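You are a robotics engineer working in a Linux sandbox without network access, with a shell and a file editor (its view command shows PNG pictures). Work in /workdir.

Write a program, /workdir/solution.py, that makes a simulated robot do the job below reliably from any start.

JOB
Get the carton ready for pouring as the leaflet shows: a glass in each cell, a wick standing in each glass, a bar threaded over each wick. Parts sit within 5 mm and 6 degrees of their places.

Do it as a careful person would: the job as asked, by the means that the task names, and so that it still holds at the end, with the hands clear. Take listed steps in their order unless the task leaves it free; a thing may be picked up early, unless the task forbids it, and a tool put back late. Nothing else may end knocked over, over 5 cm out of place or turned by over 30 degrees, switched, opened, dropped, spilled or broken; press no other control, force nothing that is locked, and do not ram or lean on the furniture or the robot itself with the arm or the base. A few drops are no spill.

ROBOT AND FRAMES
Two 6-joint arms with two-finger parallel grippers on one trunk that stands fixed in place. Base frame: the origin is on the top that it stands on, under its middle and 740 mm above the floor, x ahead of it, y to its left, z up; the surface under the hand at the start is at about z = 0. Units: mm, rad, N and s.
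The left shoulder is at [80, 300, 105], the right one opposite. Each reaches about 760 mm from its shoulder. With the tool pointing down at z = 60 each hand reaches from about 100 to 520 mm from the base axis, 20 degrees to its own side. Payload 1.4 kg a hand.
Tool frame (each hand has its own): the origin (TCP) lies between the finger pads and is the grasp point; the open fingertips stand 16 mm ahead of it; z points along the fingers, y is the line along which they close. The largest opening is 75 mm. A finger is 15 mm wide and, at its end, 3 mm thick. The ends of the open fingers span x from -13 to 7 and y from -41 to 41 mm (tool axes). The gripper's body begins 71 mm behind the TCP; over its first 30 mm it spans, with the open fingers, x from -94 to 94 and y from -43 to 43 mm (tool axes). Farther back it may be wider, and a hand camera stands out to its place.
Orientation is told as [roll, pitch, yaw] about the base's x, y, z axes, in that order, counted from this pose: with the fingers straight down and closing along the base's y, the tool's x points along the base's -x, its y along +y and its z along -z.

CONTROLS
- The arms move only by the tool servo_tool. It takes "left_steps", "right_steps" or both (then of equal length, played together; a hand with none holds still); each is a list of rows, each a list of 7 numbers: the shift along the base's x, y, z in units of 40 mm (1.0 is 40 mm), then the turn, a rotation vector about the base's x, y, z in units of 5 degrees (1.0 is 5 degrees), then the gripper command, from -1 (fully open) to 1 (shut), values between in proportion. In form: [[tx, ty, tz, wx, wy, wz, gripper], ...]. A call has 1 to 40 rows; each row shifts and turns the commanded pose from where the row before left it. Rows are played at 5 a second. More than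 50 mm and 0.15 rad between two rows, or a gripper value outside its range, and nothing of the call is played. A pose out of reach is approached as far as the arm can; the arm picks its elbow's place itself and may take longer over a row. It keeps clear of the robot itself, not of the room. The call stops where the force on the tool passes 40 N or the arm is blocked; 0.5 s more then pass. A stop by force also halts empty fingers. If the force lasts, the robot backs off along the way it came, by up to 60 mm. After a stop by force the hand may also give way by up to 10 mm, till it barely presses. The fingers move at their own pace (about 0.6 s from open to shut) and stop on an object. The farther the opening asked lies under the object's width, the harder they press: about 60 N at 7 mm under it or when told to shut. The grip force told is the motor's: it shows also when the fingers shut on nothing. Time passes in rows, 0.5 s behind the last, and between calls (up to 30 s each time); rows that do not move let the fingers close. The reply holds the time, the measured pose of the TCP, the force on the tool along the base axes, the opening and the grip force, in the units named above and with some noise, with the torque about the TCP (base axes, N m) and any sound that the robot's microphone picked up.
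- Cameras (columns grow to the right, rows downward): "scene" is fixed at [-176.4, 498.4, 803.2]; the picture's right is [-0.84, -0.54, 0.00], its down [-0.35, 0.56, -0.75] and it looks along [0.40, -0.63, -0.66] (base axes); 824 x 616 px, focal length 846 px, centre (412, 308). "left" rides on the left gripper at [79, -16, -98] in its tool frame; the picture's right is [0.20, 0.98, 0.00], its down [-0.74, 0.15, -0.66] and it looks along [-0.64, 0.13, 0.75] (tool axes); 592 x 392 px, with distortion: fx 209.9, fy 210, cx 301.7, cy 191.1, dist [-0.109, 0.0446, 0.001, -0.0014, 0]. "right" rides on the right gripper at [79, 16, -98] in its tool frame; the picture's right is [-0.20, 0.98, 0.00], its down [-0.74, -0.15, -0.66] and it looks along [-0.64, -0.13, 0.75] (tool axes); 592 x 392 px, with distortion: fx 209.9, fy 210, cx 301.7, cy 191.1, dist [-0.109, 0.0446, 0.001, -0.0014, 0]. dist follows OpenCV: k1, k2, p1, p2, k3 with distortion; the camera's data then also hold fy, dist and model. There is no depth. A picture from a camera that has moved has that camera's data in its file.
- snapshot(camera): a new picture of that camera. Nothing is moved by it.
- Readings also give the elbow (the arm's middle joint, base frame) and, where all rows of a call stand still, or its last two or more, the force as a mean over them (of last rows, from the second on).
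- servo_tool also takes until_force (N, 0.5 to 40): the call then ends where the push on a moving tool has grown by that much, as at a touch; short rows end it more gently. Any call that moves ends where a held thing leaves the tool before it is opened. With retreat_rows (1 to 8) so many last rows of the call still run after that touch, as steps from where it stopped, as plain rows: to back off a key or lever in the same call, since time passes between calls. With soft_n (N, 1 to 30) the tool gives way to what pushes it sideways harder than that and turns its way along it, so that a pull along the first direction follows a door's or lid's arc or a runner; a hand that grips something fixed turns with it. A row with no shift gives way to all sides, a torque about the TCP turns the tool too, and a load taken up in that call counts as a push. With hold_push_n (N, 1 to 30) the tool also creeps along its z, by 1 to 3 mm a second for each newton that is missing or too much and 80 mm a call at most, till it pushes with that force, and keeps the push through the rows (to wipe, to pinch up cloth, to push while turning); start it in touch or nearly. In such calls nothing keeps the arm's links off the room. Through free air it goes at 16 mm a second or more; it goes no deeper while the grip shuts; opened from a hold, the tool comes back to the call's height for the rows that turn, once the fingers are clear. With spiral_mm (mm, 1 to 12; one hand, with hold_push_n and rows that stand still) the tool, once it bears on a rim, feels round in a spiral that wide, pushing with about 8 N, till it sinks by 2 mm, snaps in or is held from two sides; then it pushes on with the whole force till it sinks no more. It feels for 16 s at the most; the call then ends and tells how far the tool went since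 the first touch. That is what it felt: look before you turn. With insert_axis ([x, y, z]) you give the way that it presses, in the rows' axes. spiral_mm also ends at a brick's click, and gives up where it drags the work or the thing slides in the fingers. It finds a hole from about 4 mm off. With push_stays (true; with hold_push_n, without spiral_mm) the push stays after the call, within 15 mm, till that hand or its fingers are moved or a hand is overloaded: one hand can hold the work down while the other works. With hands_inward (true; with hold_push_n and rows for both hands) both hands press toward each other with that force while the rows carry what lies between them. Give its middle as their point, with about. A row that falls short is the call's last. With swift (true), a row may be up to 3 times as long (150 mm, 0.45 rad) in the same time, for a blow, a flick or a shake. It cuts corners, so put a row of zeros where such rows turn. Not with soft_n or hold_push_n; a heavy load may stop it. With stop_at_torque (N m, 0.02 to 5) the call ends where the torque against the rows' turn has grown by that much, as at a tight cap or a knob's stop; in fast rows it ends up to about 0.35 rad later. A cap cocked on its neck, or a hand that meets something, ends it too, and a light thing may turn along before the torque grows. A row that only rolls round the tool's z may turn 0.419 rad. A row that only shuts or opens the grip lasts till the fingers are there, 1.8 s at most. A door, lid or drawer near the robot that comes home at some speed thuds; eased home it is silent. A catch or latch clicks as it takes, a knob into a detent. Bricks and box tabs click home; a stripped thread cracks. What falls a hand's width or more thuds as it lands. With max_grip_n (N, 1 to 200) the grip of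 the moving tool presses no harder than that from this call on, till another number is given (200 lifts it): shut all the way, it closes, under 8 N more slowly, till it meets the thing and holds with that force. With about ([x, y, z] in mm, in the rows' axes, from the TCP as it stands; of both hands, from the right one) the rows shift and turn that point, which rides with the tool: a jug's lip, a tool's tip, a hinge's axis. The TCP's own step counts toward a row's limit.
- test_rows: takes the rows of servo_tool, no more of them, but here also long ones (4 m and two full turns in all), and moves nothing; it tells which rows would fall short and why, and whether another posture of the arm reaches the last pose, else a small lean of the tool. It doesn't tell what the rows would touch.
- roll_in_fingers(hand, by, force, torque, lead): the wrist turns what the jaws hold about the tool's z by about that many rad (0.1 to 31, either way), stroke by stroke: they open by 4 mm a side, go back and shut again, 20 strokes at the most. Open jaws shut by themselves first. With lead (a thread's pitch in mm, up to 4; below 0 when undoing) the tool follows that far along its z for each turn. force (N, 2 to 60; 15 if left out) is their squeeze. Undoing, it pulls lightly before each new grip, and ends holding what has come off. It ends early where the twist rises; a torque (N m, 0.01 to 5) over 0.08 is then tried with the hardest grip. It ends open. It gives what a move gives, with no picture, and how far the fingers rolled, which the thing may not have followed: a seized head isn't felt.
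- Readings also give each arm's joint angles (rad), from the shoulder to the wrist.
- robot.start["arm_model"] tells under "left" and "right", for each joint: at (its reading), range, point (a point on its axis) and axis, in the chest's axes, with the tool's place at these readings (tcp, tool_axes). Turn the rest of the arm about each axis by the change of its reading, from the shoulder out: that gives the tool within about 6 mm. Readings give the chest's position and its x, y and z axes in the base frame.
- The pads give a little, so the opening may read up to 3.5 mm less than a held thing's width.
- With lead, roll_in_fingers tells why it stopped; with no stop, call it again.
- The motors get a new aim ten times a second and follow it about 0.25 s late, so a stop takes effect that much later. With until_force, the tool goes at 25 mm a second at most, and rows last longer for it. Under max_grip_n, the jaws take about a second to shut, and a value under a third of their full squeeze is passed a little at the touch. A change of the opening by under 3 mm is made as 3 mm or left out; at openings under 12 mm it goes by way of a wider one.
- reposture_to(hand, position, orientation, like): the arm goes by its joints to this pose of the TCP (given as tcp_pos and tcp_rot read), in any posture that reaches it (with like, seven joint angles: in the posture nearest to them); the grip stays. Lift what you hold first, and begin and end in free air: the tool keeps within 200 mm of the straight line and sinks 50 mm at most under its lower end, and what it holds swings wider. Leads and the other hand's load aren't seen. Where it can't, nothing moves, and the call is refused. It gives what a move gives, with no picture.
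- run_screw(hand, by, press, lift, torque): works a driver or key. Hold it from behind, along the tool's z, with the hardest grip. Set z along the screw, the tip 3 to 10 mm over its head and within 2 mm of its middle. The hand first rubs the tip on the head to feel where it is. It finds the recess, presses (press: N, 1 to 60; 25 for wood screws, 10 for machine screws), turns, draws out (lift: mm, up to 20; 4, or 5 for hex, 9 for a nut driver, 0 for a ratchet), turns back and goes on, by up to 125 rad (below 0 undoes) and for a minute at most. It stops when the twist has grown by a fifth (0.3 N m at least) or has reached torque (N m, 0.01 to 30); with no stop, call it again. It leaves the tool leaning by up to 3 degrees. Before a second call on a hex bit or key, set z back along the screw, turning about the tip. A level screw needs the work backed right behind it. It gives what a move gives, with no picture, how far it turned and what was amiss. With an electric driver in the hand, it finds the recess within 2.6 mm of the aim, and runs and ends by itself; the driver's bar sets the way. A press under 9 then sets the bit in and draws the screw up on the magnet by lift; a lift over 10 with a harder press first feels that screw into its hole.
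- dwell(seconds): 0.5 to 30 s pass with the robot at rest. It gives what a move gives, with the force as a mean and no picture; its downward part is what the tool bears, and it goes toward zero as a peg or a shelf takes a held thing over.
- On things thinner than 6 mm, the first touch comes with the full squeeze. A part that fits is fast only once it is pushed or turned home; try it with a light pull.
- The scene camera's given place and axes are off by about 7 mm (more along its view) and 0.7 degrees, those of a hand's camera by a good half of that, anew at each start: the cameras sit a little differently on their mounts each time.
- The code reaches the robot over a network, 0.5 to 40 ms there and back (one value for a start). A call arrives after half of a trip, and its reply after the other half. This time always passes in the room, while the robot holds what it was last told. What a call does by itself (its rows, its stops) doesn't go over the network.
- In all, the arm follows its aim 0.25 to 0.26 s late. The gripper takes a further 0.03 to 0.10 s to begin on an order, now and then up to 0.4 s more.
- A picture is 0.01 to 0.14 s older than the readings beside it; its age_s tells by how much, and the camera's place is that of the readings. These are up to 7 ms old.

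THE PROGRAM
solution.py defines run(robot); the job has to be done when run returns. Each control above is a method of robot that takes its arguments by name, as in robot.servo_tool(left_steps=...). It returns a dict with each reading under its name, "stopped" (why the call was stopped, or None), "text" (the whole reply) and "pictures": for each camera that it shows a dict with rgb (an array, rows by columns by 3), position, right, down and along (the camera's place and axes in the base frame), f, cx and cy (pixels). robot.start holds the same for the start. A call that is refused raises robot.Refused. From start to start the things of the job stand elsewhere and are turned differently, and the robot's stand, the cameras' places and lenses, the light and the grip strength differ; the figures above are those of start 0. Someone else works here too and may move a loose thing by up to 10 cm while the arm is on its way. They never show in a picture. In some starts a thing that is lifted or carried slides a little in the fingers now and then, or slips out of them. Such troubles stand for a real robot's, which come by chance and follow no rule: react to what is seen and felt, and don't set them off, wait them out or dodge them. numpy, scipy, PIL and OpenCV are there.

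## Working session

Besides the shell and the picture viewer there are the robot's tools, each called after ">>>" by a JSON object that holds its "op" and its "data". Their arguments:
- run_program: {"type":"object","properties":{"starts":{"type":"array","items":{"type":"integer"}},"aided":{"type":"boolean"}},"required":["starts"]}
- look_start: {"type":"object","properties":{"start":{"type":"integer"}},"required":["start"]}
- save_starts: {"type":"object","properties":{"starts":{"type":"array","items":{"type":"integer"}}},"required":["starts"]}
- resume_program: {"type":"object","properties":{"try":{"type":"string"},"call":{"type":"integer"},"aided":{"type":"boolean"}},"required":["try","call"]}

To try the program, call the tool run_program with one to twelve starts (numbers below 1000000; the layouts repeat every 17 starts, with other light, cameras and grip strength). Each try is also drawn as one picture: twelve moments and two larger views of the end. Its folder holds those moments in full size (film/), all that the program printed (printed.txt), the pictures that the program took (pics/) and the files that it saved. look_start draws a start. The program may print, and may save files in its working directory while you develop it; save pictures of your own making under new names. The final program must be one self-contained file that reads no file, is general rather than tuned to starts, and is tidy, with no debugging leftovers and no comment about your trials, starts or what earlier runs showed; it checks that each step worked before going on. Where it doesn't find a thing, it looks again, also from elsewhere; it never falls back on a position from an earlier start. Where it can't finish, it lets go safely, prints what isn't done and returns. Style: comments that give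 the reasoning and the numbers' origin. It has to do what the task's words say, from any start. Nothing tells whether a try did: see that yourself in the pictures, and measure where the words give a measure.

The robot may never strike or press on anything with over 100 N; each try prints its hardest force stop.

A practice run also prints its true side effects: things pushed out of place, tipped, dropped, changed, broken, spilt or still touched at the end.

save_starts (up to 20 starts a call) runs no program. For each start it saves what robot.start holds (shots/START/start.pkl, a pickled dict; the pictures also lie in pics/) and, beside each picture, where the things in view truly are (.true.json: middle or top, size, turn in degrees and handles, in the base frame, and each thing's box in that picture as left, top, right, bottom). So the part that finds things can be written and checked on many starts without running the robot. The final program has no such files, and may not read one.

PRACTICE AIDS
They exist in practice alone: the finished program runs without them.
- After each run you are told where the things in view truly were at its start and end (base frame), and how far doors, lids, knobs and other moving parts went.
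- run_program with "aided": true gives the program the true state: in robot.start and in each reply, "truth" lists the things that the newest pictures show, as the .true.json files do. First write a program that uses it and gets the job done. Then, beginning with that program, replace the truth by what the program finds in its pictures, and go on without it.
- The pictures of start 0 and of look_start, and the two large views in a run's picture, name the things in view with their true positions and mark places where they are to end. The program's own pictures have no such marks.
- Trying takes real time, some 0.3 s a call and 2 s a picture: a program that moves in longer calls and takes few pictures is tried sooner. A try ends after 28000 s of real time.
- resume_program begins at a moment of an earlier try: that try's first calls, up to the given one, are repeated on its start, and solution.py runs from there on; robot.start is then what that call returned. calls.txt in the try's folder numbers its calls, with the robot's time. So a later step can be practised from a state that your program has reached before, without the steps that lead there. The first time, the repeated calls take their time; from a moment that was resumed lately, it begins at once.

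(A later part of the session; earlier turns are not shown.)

```bash
cd /workdir; ls -R runs/002_start0 | head -70; cut -c1-220 runs/002_start0/printed.txt | head -150; head -5 runs/002_start0/calls.txt
```

```text
runs/002_start0:
calls.txt
film
film.png
log.pkl
pics
printed.txt
solution.py

runs/002_start0/film:
00_0s.png
01_13s.png
02_18s.png
03_29s.png
04_39s.png
05_44s.png
06_55s.png
07_60s.png
08_70s.png
09_83s.png
10_88s.png
11_89s.png

runs/002_start0/pics:
000_left.json
000_left.png
000_right.json
000_right.png
000_scene.json
000_scene.png
005_right.json
005_right.png
009_right.json
009_right.png
011_right.json
011_right.png
095_right.json
095_right.png
097_right.json
097_right.png
100_right.json
100_right.png
102_right.json
102_right.png
105_right.json
105_right.png
107_right.json
107_right.png
110_right.json
110_right.png
112_right.json
112_right.png
114_right.json
114_right.png
117_right.json
117_right.png
119_right.json
119_right.png
122_right.json
122_right.png
123_scene.json
123_scene.png
clock: 0.8
left_tcp_pos: [398.2, 295.6, 115.2]
left_tcp_rot: [-0.008, 0.007, 0.005]
left_contact_force: [-0.4, 0.0, -0.7]
left_mean force: [-0.18, 0.27, 0.03]
left_wrist_torque: [-0.05, -0.01, 0.0]
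left_finger_gap: 75.0
left_grip_force: 0.0
left_joint angles: [0.007, 0.436, 0.0, 1.33, 1.381, 1.562, 0.012]
left_elbow: [192.2, 299.0, 343.8]
right_tcp_pos: [257.1, -477.8, 122.1]
right_tcp_rot: [-0.001, 0.014, -0.016]
right_contact_force: [-0.3, -0.2, 0.2]
right_mean force: [-0.42, 0.1, 0.07]
right_wrist_torque: [0.0, 0.01, -0.02]
right_finger_gap: 75.0
right_grip_force: 0.0
right_joint angles: [-0.632, 0.115, 0.0, 1.717, 1.319, 1.58, -0.616]
right_elbow: [101.0, -330.0, 366.9]
right joints allow a turn about the tool's z of: [2.793, -1.396]
chest position: [0.1, 0.1, 104.9]
chest axes: [[1.0, 0.0, 0.0], [0.0, 1.0, 0.0], [0.0, 0.0, 1.0]]
dict_keys(['stopped', 'text', 'clock', 'left_tcp_pos', 'left_tcp_rot', 'left_contact_force', 'left_mean force', 'left_wrist_torque', 'left_finger_gap', 'left_grip_force', 'left_joint angles', 'left_elbow', 'right_tcp_pos
0.8 [257.1, -477.8, 122.1] [-0.001, 0.014, -0.016] [-0.3, -0.2, 0.2] [-0.632, 0.115, 0.0, 1.717, 1.319, 1.58, -0.616] None []
1.5 [257.1, -477.8, 122.1] [-0.001, 0.014, -0.016] [0.5, 0.2, -0.7] [-0.632, 0.115, 0.0, 1.717, 1.319, 1.58, -0.616] None []
2.2 [257.1, -477.8, 122.1] [-0.001, 0.014, -0.016] [1.0, -0.3, -0.3] [-0.632, 0.115, 0.0, 1.717, 1.319, 1.58, -0.616] None []
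3.0 [257.1, -477.8, 122.1] [-0.001, 0.014, -0.016] [-0.2, 1.0, 0.3] [-0.632, 0.115, 0.0, 1.717, 1.319, 1.58, -0.616] None []
taken
dict_keys(['stopped', 'text', 'taken', 'truth', 'pictures'])
4.2 [256.9, -476.2, 171.4] [-0.161, -0.188, 0.007] [0.9, -0.8, 1.5] [-0.62, -0.11, 0.0, 1.742, 1.264, 1.592, -0.614] None []
7.3 [292.9, -175.5, 166.7] [0.096, -0.222, 0.019] [-1.2, -0.7, -1.1] [0.426, -0.087, 0.0, 1.733, 1.257, 1.569, 0.396] None []
8.5 [301.7, -169.5, 111.5] [0.005, -0.011, -0.012] [-1.7, -0.3, -0.6] [0.428, 0.148, 0.0, 1.717, 1.264, 1.571, 0.438] None []
0 1 9.3 [302.4, -168.7, 112.3] [0.007, -0.014, -0.012] [-1.9, -0.3, -0.7] [0.428, 0.148, 0.0, 1.712, 1.264, 1.569, 0.44] None []
0 1 10.0 [303.3, -168.7, 111.9] [0.007, -0.012, -0.012] [-0.6, -0.4, -0.5] [0.426, 0.154, 0.0, 1.709, 1.264, 1.569, 0.44] None []
0 1 10.8 [304.9, -168.3, 111.9] [0.007, -0.014, -0.014] [-1.2, -1.0, -1.6] [0.426, 0.157, 0.0, 1.703, 1.265, 1.569, 0.44] None []
0 1 11.5 [306.6, -167.5, 112.6] [0.009, -0.016, -0.014] [-1.8, -0.8, -0.2] [0.426, 0.162, 0.0, 1.696, 1.265, 1.569, 0.44] None []
0 1 12.3 [307.5, -167.4, 112.0] [0.009, -0.016, -0.014] [-1.7, 0.0, -0.5] [0.424, 0.168, 0.0, 1.693, 1.265, 1.569, 0.44] None []
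0 1 13.0 [308.5, -166.8, 112.8] [0.009, -0.017, -0.014] [-1.7, -1.5, -1.2] [0.424, 0.169, 0.0, 1.688, 1.265, 1.569, 0.44] None []
0 -1 13.8 [308.4, -166.5, 112.5] [0.009, -0.017, -0.014] [-0.8, -0.7, -0.9] [0.426, 0.171, 0.0, 1.688, 1.265, 1.569, 0.44] None []
0 -1 14.5 [308.4, -166.4, 112.5] [0.009, -0.017, -0.014] [-0.8, -0.8, -0.4] [0.426, 0.171, 0.0, 1.688, 1.265, 1.569, 0.44] None []
0 -1 15.2 [308.2, -166.1, 112.3] [0.009, -0.017, -0.012] [-0.6, -0.5, -0.8] [0.428, 0.171, 0.0, 1.688, 1.265, 1.569, 0.44] None []
0 -1 16.0 [308.1, -166.0, 112.3] [0.009, -0.017, -0.012] [-0.3, -0.1, -0.4] [0.428, 0.169, 0.0, 1.688, 1.265, 1.569, 0.442] None []
0 -1 16.7 [308.1, -165.9, 112.2] [0.009, -0.017, -0.012] [-0.2, -0.6, 0.5] [0.428, 0.169, 0.0, 1.688, 1.264, 1.569, 0.442] None []
0 -1 17.5 [308.1, -166.0, 112.2] [0.009, -0.017, -0.012] [1.6, -0.6, 0.2] [0.428, 0.169, 0.0, 1.688, 1.264, 1.569, 0.442] None []
0 -1 18.2 [307.9, -165.7, 112.2] [0.009, -0.018, -0.014] [0.2, -0.3, 0.8] [0.429, 0.169, 0.0, 1.689, 1.264, 1.569, 0.443] None []
0 -1 18.9 [307.8, -165.7, 112.2] [0.009, -0.018, -0.015] [1.3, -0.4, 0.7] [0.429, 0.169, 0.0, 1.689, 1.264, 1.569, 0.443] None []
0 -1 19.7 [307.2, -165.1, 112.3] [0.009, -0.016, -0.015] [1.9, 0.5, 0.4] [0.431, 0.169, 0.0, 1.691, 1.264, 1.569, 0.447] None []
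0 -1 20.4 [306.5, -165.4, 111.4] [0.007, -0.012, -0.016] [1.1, 0.3, 0.7] [0.431, 0.169, 0.0, 1.695, 1.264, 1.569, 0.447] None []
0 -1 21.2 [304.4, -165.3, 109.8] [0.006, -0.007, -0.016] [1.0, 0.4, 1.0] [0.435, 0.168, 0.0, 1.702, 1.264, 1.569, 0.45] None []
0 -1 21.9 [303.3, -166.0, 109.2] [0.003, -0.004, -0.016] [2.2, 0.0, 0.3] [0.435, 0.166, 0.0, 1.707, 1.264, 1.569, 0.45] None []
0 1 22.7 [303.3, -166.0, 109.2] [0.003, -0.004, -0.016] [1.2, 0.6, 0.9] [0.435, 0.166, 0.0, 1.707, 1.264, 1.569, 0.45] None []
0 1 23.4 [303.3, -166.0, 109.2] [0.003, -0.004, -0.016] [1.7, 0.8, 1.7] [0.435, 0.166, 0.0, 1.707, 1.264, 1.569, 0.45] None []
0 1 24.1 [303.3, -166.0, 109.3] [0.003, -0.004, -0.016] [0.2, 0.2, -0.5] [0.435, 0.166, 0.0, 1.707, 1.264, 1.569, 0.45] None []
0 1 24.9 [303.4, -166.2, 109.3] [0.003, -0.004, -0.016] [0.1, 0.6, -0.6] [0.435, 0.166, 0.0, 1.707, 1.264, 1.569, 0.45] None []
0 1 25.6 [303.5, -166.2, 109.3] [0.003, -0.004, -0.016] [0.2, -0.2, 0.2] [0.435, 0.168, 0.0, 1.705, 1.264, 1.569, 0.45] None []
0 1 26.4 [303.8, -166.5, 109.3] [0.003, -0.004, -0.018] [0.1, 0.4, -0.8] [0.433, 0.168, 0.0, 1.705, 1.264, 1.569, 0.45] None []
1 1 27.1 [303.7, -166.2, 109.4] [0.003, -0.004, -0.018] [-1.3, -0.1, -0.4] [0.433, 0.168, 0.0, 1.705, 1.264, 1.569, 0.45] None []
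1 1 27.9 [303.5, -165.8, 109.5] [0.003, -0.004, -0.016] [-1.0, -0.8, -0.1] [0.435, 0.168, 0.0, 1.705, 1.264, 1.569, 0.45] None []
1 1 28.6 [304.1, -165.1, 110.1] [0.005, -0.007, -0.016] [-1.3, -0.6, -0.5] [0.435, 0.168, 0.0, 1.702, 1.264, 1.569, 0.45] None []
1 1 29.4 [304.2, -165.1, 110.2] [0.005, -0.007, -0.016] [-0.2, 0.0, -1.1] [0.435, 0.168, 0.0, 1.702, 1.264, 1.569, 0.45] None []
1 1 30.1 [304.2, -163.9, 110.6] [0.005, -0.009, -0.016] [-0.6, -0.8, -1.6] [0.438, 0.168, 0.0, 1.698, 1.264, 1.569, 0.454] None []
1 1 30.8 [304.1, -162.8, 110.9] [0.005, -0.011, -0.016] [-0.8, -0.2, -0.3] [0.442, 0.168, 0.0, 1.698, 1.264, 1.569, 0.457] None []
1 -1 31.6 [304.1, -162.7, 110.9] [0.007, -0.011, -0.016] [-1.2, -0.6, -0.1] [0.442, 0.168, 0.0, 1.698, 1.264, 1.569, 0.457] None []
1 -1 32.3 [304.2, -162.8, 110.9] [0.007, -0.011, -0.016] [-0.4, -0.4, -0.5] [0.442, 0.168, 0.0, 1.698, 1.264, 1.569, 0.457] None []
1 -1 33.1 [304.5, -163.2, 111.0] [0.007, -0.011, -0.017] [-1.3, -0.4, -1.3] [0.44, 0.168, 0.0, 1.698, 1.264, 1.569, 0.457] None []
1 -1 33.8 [304.6, -163.5, 110.9] [0.007, -0.01, -0.019] [0.5, -0.1, -0.8] [0.44, 0.168, 0.0, 1.698, 1.264, 1.569, 0.457] None []
1 -1 34.5 [304.9, -163.9, 110.9] [0.007, -0.01, -0.021] [-0.5, 1.2, -0.4] [0.436, 0.168, 0.0, 1.698, 1.264, 1.569, 0.457] None []
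1 -1 35.3 [304.9, -164.0, 110.9] [0.007, -0.01, -0.021] [0.2, -0.8, -0.1] [0.436, 0.168, 0.0, 1.698, 1.264, 1.569, 0.457] None []
1 -1 36.0 [305.4, -164.9, 110.9] [0.007, -0.01, -0.023] [-0.6, 0.3, -0.1] [0.433, 0.168, 0.0, 1.698, 1.264, 1.569, 0.456] None []
1 -1 36.8 [305.9, -165.9, 111.0] [0.007, -0.01, -0.023] [0.3, 0.3, -0.4] [0.429, 0.168, 0.0, 1.698, 1.264, 1.569, 0.452] None []
1 -1 37.5 [306.3, -167.2, 110.9] [0.007, -0.01, -0.023] [0.8, 0.5, -0.5] [0.426, 0.168, 0.0, 1.698, 1.264, 1.569, 0.449] None []
1 -1 38.3 [306.4, -167.6, 110.9] [0.007, -0.01, -0.023] [0.0, 0.3, -0.3] [0.424, 0.168, 0.0, 1.698, 1.264, 1.569, 0.447] None []
1 -1 39.0 [307.1, -169.0, 110.9] [0.007, -0.012, -0.023] [0.3, 0.7, -0.2] [0.421, 0.168, 0.0, 1.698, 1.264, 1.569, 0.443] None []
1 -1 39.8 [307.1, -169.1, 110.9] [0.007, -0.012, -0.023] [1.4, -0.1, 0.3] [0.419, 0.168, 0.0, 1.698, 1.264, 1.569, 0.442] None []
1 1 40.5 [307.1, -169.1, 110.9] [0.007, -0.01, -0.023] [0.6, 0.5, -0.2] [0.419, 0.168, 0.0, 1.698, 1.264, 1.569, 0.442] None []
1 1 41.2 [306.9, -168.8, 110.9] [0.007, -0.01, -0.021] [-0.2, -0.1, 0.4] [0.421, 0.168, 0.0, 1.698, 1.264, 1.569, 0.442] None []
1 1 42.0 [306.5, -168.1, 110.8] [0.007, -0.01, -0.019] [0.9, -0.8, -0.2] [0.422, 0.168, 0.0, 1.698, 1.264, 1.569, 0.442] None []
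1 1 42.7 [306.4, -167.8, 110.8] [0.007, -0.011, -0.018] [0.5, -1.1, -0.6] [0.424, 0.168, 0.0, 1.698, 1.264, 1.569, 0.443] None []
1 1 43.5 [306.4, -167.6, 110.8] [0.007, -0.011, -0.018] [0.9, 0.0, -0.4] [0.426, 0.168, 0.0, 1.698, 1.264, 1.569, 0.443] None []
1 1 44.2 [306.3, -167.3, 110.8] [0.007, -0.011, -0.016] [-0.7, 0.6, -1.0] [0.426, 0.168, 0.0, 1.698, 1.264, 1.569, 0.443] None []
2 1 45.0 [306.3, -167.2, 110.8] [0.007, -0.011, -0.016] [0.4, -0.4, -1.0] [0.428, 0.168, 0.0, 1.698, 1.264, 1.569, 0.443] None []
2 1 45.7 [306.3, -167.3, 110.9] [0.007, -0.011, -0.016] [-0.5, -0.5, -1.5] [0.426, 0.168, 0.0, 1.698, 1.264, 1.569, 0.443] None []
2 1 46.4 [306.2, -167.3, 111.0] [0.007, -0.011, -0.016] [-0.6, 0.1, -0.1] [0.426, 0.168, 0.0, 1.698, 1.264, 1.569, 0.443] None []
2 1 47.2 [306.5, -167.2, 111.2] [0.007, -0.013, -0.016] [-1.3, 0.1, -0.5] [0.428, 0.168, 0.0, 1.696, 1.265, 1.569, 0.443] None []
2 1 47.9 [306.3, -166.9, 112.1] [0.007, -0.011, -0.016] [-0.8, -0.2, -0.5] [0.428, 0.168, 0.0, 1.695, 1.267, 1.569, 0.443] None []
2 1 48.7 [307.1, -166.8, 114.3] [0.008, -0.014, -0.016] [-1.5, -0.1, -0.6] [0.428, 0.168, 0.0, 1.684, 1.274, 1.569, 0.443] None []
2 -1 49.4 [306.8, -166.9, 114.4] [0.007, -0.014, -0.016] [-0.9, -0.5, -0.4] [0.428, 0.168, 0.0, 1.684, 1.276, 1.569, 0.443] None []
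2 -1 50.2 [306.9, -166.9, 114.4] [0.007, -0.014, -0.016] [-0.9, 0.3, -0.1] [0.428, 0.168, 0.0, 1.684, 1.276, 1.569, 0.443] None []
2 -1 50.9 [306.8, -166.6, 114.4] [0.007, -0.014, -0.016] [0.1, -0.2, -0.4] [0.428, 0.168, 0.0, 1.684, 1.274, 1.569, 0.443] None []
2 -1 51.6 [306.9, -166.6, 114.3] [0.008, -0.014, -0.016] [-1.1, 0.2, 0.7] [0.428, 0.168, 0.0, 1.684, 1.274, 1.569, 0.443] None []
2 -1 52.4 [306.9, -166.6, 114.3] [0.008, -0.014, -0.016] [0.0, 0.0, 0.7] [0.428, 0.168, 0.0, 1.684, 1.274, 1.569, 0.443] None []
2 -1 53.1 [307.9, -166.2, 114.1] [0.011, -0.017, -0.016] [1.2, 0.0, 0.6] [0.428, 0.168, 0.0, 1.684, 1.269, 1.569, 0.443] None []
2 -1 53.9 [308.4, -165.9, 113.5] [0.01, -0.019, -0.016] [1.1, 0.3, 1.5] [0.428, 0.168, 0.0, 1.688, 1.265, 1.569, 0.443] None []
2 -1 54.6 [308.0, -165.9, 112.6] [0.01, -0.019, -0.016] [1.1, 0.7, 0.5] [0.428, 0.168, 0.0, 1.691, 1.262, 1.569, 0.443] None []
2 -1 55.4 [307.8, -166.3, 111.5] [0.01, -0.019, -0.016] [1.3, -0.4, 0.4] [0.428, 0.166, 0.0, 1.695, 1.26, 1.569, 0.443] None []
2 -1 56.1 [308.5, -165.8, 111.3] [0.012, -0.021, -0.016] [0.2, -0.5, 0.5] [0.428, 0.168, 0.0, 1.695, 1.257, 1.569, 0.443] None []
2 -1 56.8 [307.8, -165.7, 110.0] [0.01, -0.019, -0.016] [1.2, 0.2, 1.2] [0.429, 0.168, 0.0, 1.7, 1.251, 1.569, 0.443] None []
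2 -1 57.6 [307.9, -165.6, 110.0] [0.01, -0.019, -0.016] [1.0, 1.1, 0.8] [0.429, 0.168, 0.0, 1.702, 1.251, 1.569, 0.443] None []
2 1 58.3 [307.8, -165.6, 109.9] [0.01, -0.019, -0.016] [1.2, 0.0, 0.9] [0.429, 0.168, 0.0, 1.702, 1.251, 1.569, 0.443] None []
2 1 59.1 [307.8, -165.7, 109.9] [0.01, -0.019, -0.016] [0.8, 0.4, 1.0] [0.428, 0.168, 0.0, 1.702, 1.251, 1.569, 0.443] None []
2 1 59.8 [307.8, -165.7, 109.9] [0.01, -0.019, -0.016] [0.2, 0.7, 0.4] [0.428, 0.168, 0.0, 1.702, 1.251, 1.569, 0.443] None []
2 1 60.6 [307.7, -165.8, 109.9] [0.01, -0.019, -0.016] [1.2, -0.6, -0.3] [0.428, 0.168, 0.0, 1.702, 1.251, 1.569, 0.443] None []
2 1 61.3 [307.6, -165.6, 109.9] [0.01, -0.019, -0.016] [-0.1, 0.1, -0.3] [0.429, 0.168, 0.0, 1.702, 1.251, 1.569, 0.445] None []
2 1 62.0 [307.6, -165.7, 110.0] [0.01, -0.019, -0.016] [0.4, -0.5, -0.9] [0.429, 0.168, 0.0, 1.702, 1.253, 1.569, 0.443] None []
38.1 0.0 63.0
0.0 46.1 64.0
75.0 0.0 65.2
69.0 [302.8, -167.9, 110.8] [0.0, -0.002, 1.536] [1.3, 0.7, 0.5] [0.623, 0.112, 0.0, 1.765, 1.265, 1.569, -0.911] None []
70.3 [309.6, -86.0, 94.1] [0.005, 0.0, 1.611] [-0.1, -1.1, -0.4] [0.805, 0.335, 0.0, 1.553, 1.255, 1.567, -0.806] None []
74.3 [409.9, -92.0, 100.9] [0.007, -0.01, 0.019] [-2.4, -1.9, -1.2] [0.487, 0.716, 0.0, 0.948, 1.466, 1.569, 0.468] None []
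76.1 [399.8, -98.1, 160.8] [0.258, -0.403, -0.073] [0.7, 0.6, 0.6] [0.475, 0.185, 0.0, 1.518, 0.963, 1.552, 0.499] None []
77.7 [400.8, -199.3, 202.3] [0.305, -0.743, -0.148] [0.9, 0.1, 0.9] [0.236, -0.211, 0.0, 1.873, 0.689, 1.536, 0.281] None []
80.3 [303.4, -300.1, 169.5] [0.201, -0.223, -0.772] [-0.8, 0.8, -1.5] [-0.126, -0.237, 0.0, 1.861, 1.222, 1.541, 0.627] None []
82.7 [294.4, -461.3, 172.1] [0.218, -0.136, -1.583] [-0.7, 1.1, -1.6] [-0.744, -0.068, 0.0, 1.71, 1.246, 1.525, 0.829] None []
84.2 [289.3, -466.1, 78.0] [0.012, 0.007, -1.583] [-0.5, -0.5, -0.9] [-0.75, 0.159, 0.0, 1.841, 1.136, 1.557, 0.833] None []
88.4 [281.1, -467.8, 153.7] [-0.159, -0.196, -0.011] [0.0, -0.5, -1.2] [-0.546, -0.063, 0.0, 1.768, 1.189, 1.609, -0.525] None []
{'stopped': None, 'text': 'right hand would fall short: row 1 (row 1: joint 4 at its end (1 is at the shoulder); short by 120.0 mm and 0.0 rad; no clear posture reaches the last pose from here; it does with the tool turn
1 0.8 s servo_tool
2 1.5 s servo_tool
3 2.2 s servo_tool
4 3.0 s servo_tool
5 3.0 s snapshot
```

```bash
cd /workdir; cat > dev/mont.py <<'EOF'
import sys,cv2,numpy as np
def mont(files,out,cols=3,scale=1.0,rot=False):
    ims=[]
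    for f in files:
        im=cv2.imread(f) if isinstance(f,str) else f.copy()
        if rot: im=im[::-1,::-1].copy()
        if scale!=1: im=cv2.resize(im,None,fx=scale,fy=scale,interpolation=cv2.INTER_CUBIC if scale>1 else cv2.INTER_AREA)
        if isinstance(f,str): cv2.putText(im,f.split('/')[-1][:-4],(4,14),0,0.5,(0,255,255),1)
        ims.append(im)
    h=max(i.shape[0] for i in ims); w=max(i.shape[1] for i in ims)
    rows=(len(ims)+cols-1)//cols
    M=np.zeros((rows*h,cols*w,3),np.uint8)
    for k,i in enumerate(ims): M[k//cols*h:k//cols*h+i.shape[0],k%cols*w:k%cols*w+i.shape[1]]=i
    cv2.imwrite(out,M)
if __name__=='__main__':
    mont(sys.argv[4:],sys.argv[1],int(sys.argv[2]),float(sys.argv[3]))
EOF
python3 dev/mont.py pics/a.png 3 1 $(ls runs/002_start0/pics/*right.png | tail -14)
```

```text
(no output)
```

View /workdir/pics/a.png

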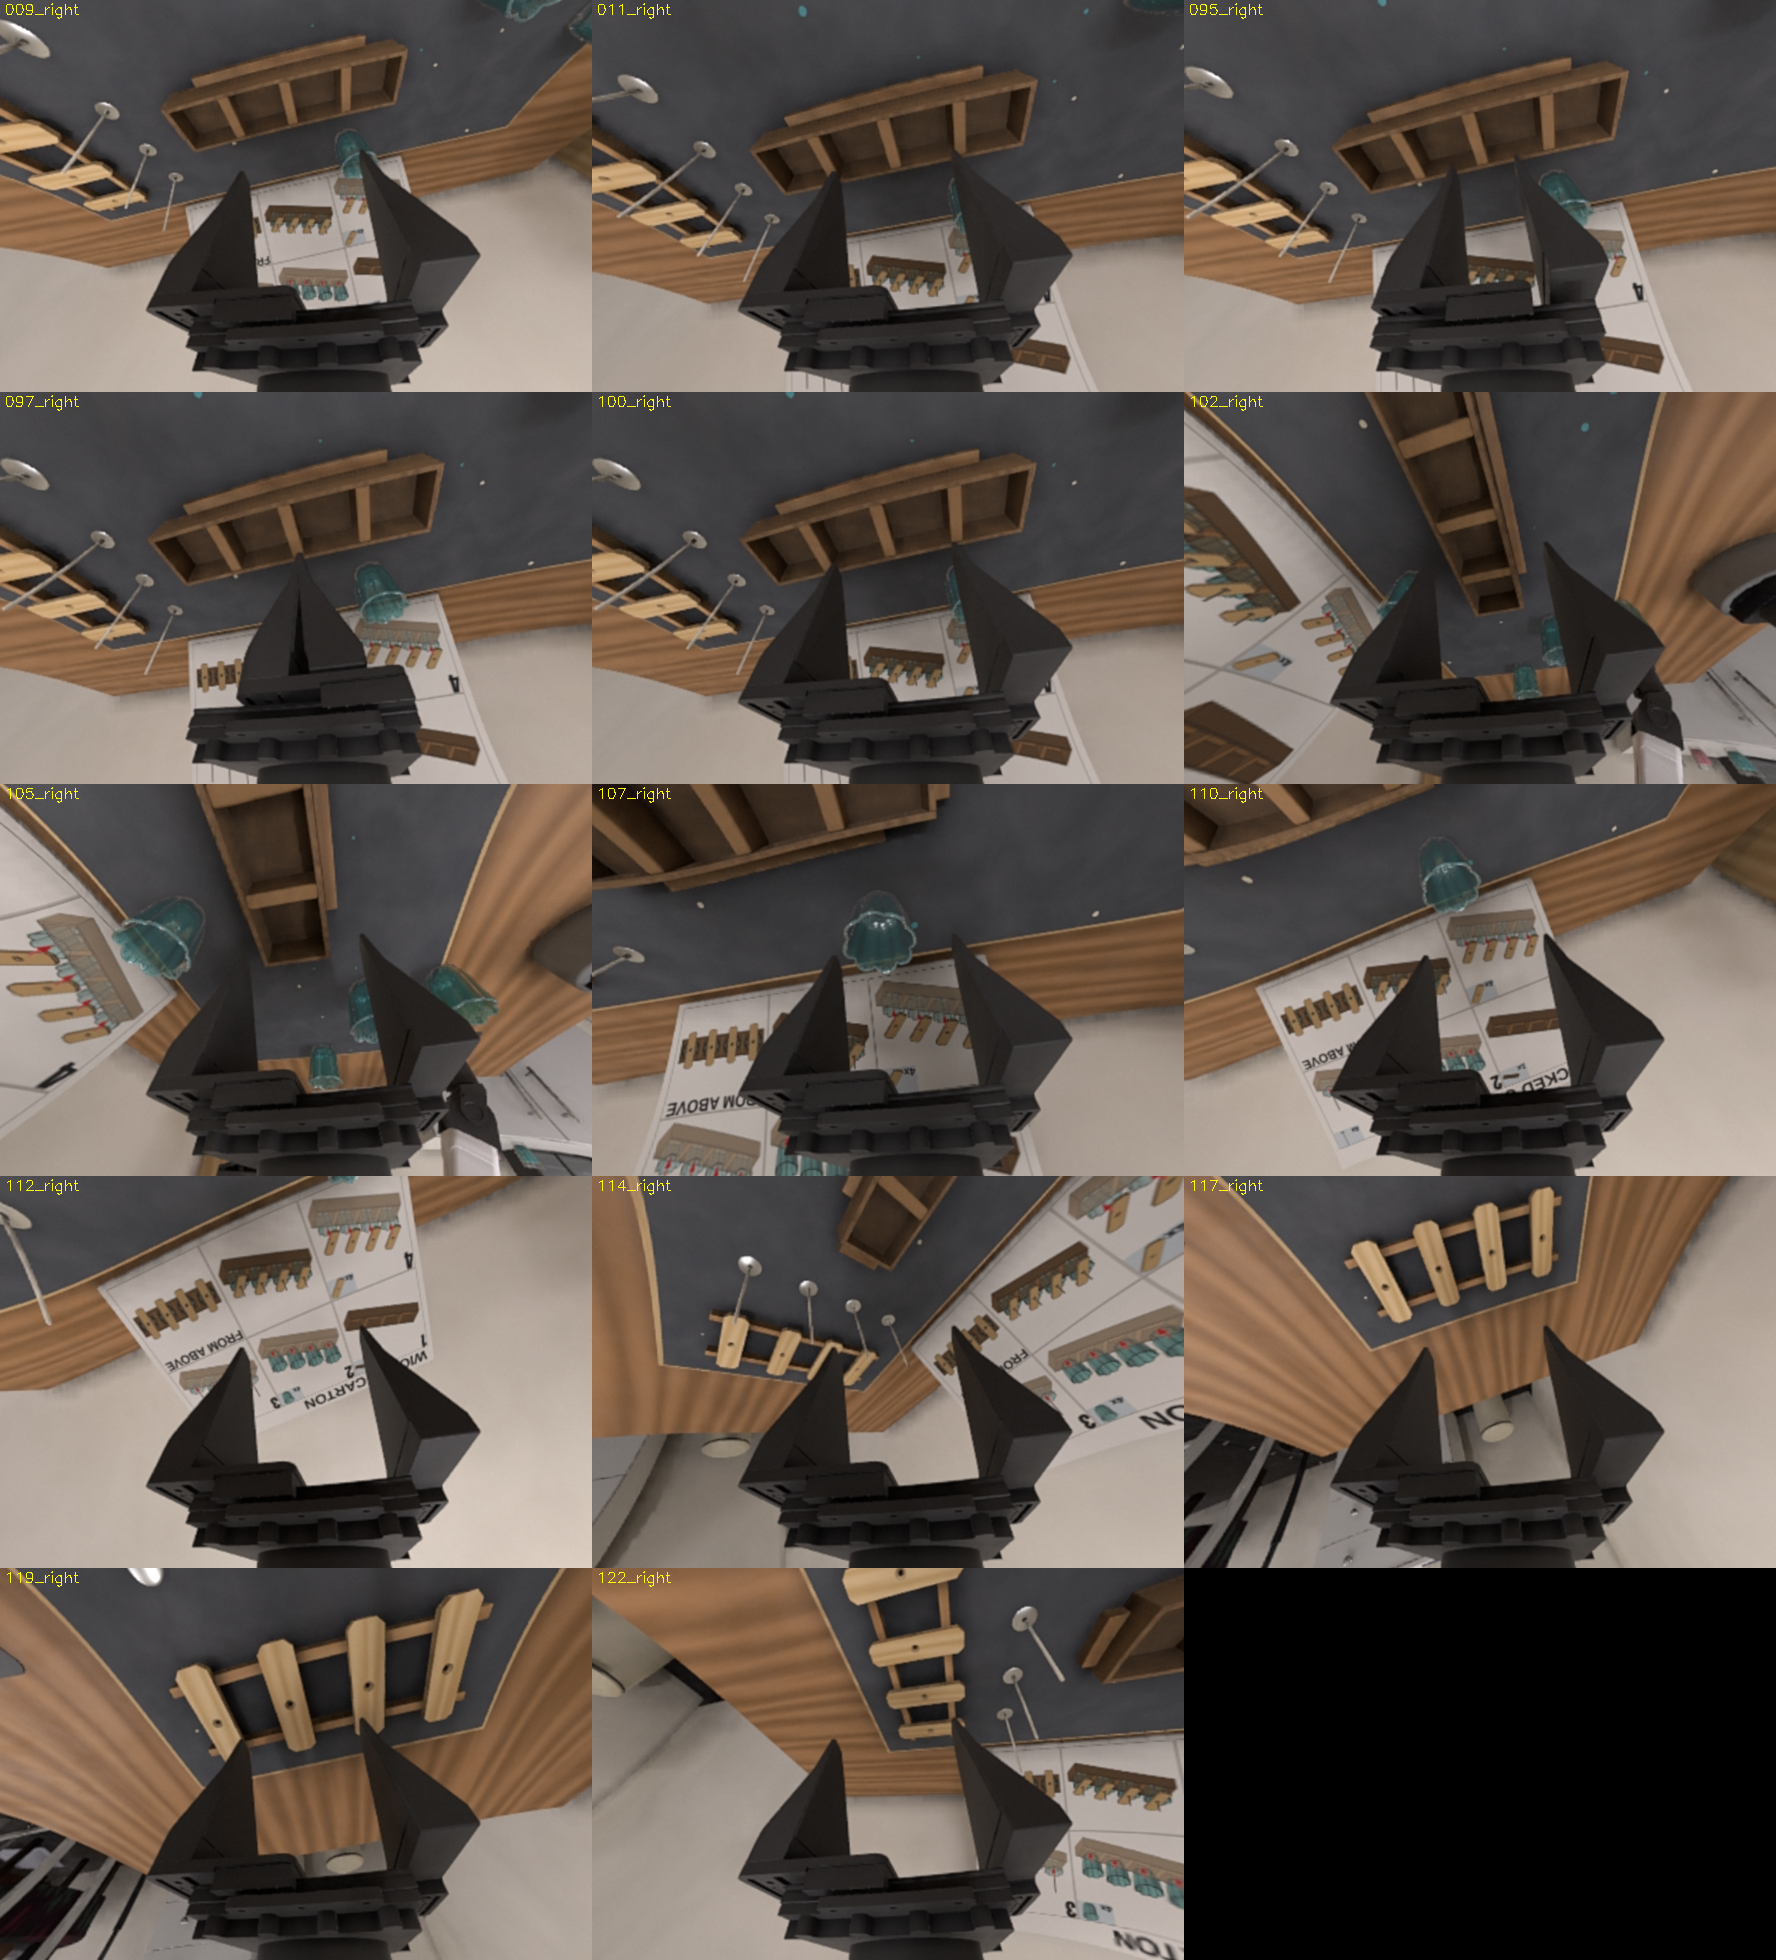

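```bash
cd /workdir; python3 -c "
import cv2,sys
sys.path.insert(0,'dev')
from mont import mont
P='runs/002_start0/pics/'
def crop(f,x,y,w,h,s): return cv2.resize(cv2.imread(P+f)[y:y+h,x:x+w],None,fx=s,fy=s,interpolation=cv2.INTER_CUBIC)
mont([crop('119_right.png',220,30,220,170,4),crop('107_right.png',235,95,110,100,7),crop('105_right.png',100,0,290,210,3),crop('122_right.png',370,20,220,170,4)],'pics/a.png',2)
"
```

```text
(no output)
```

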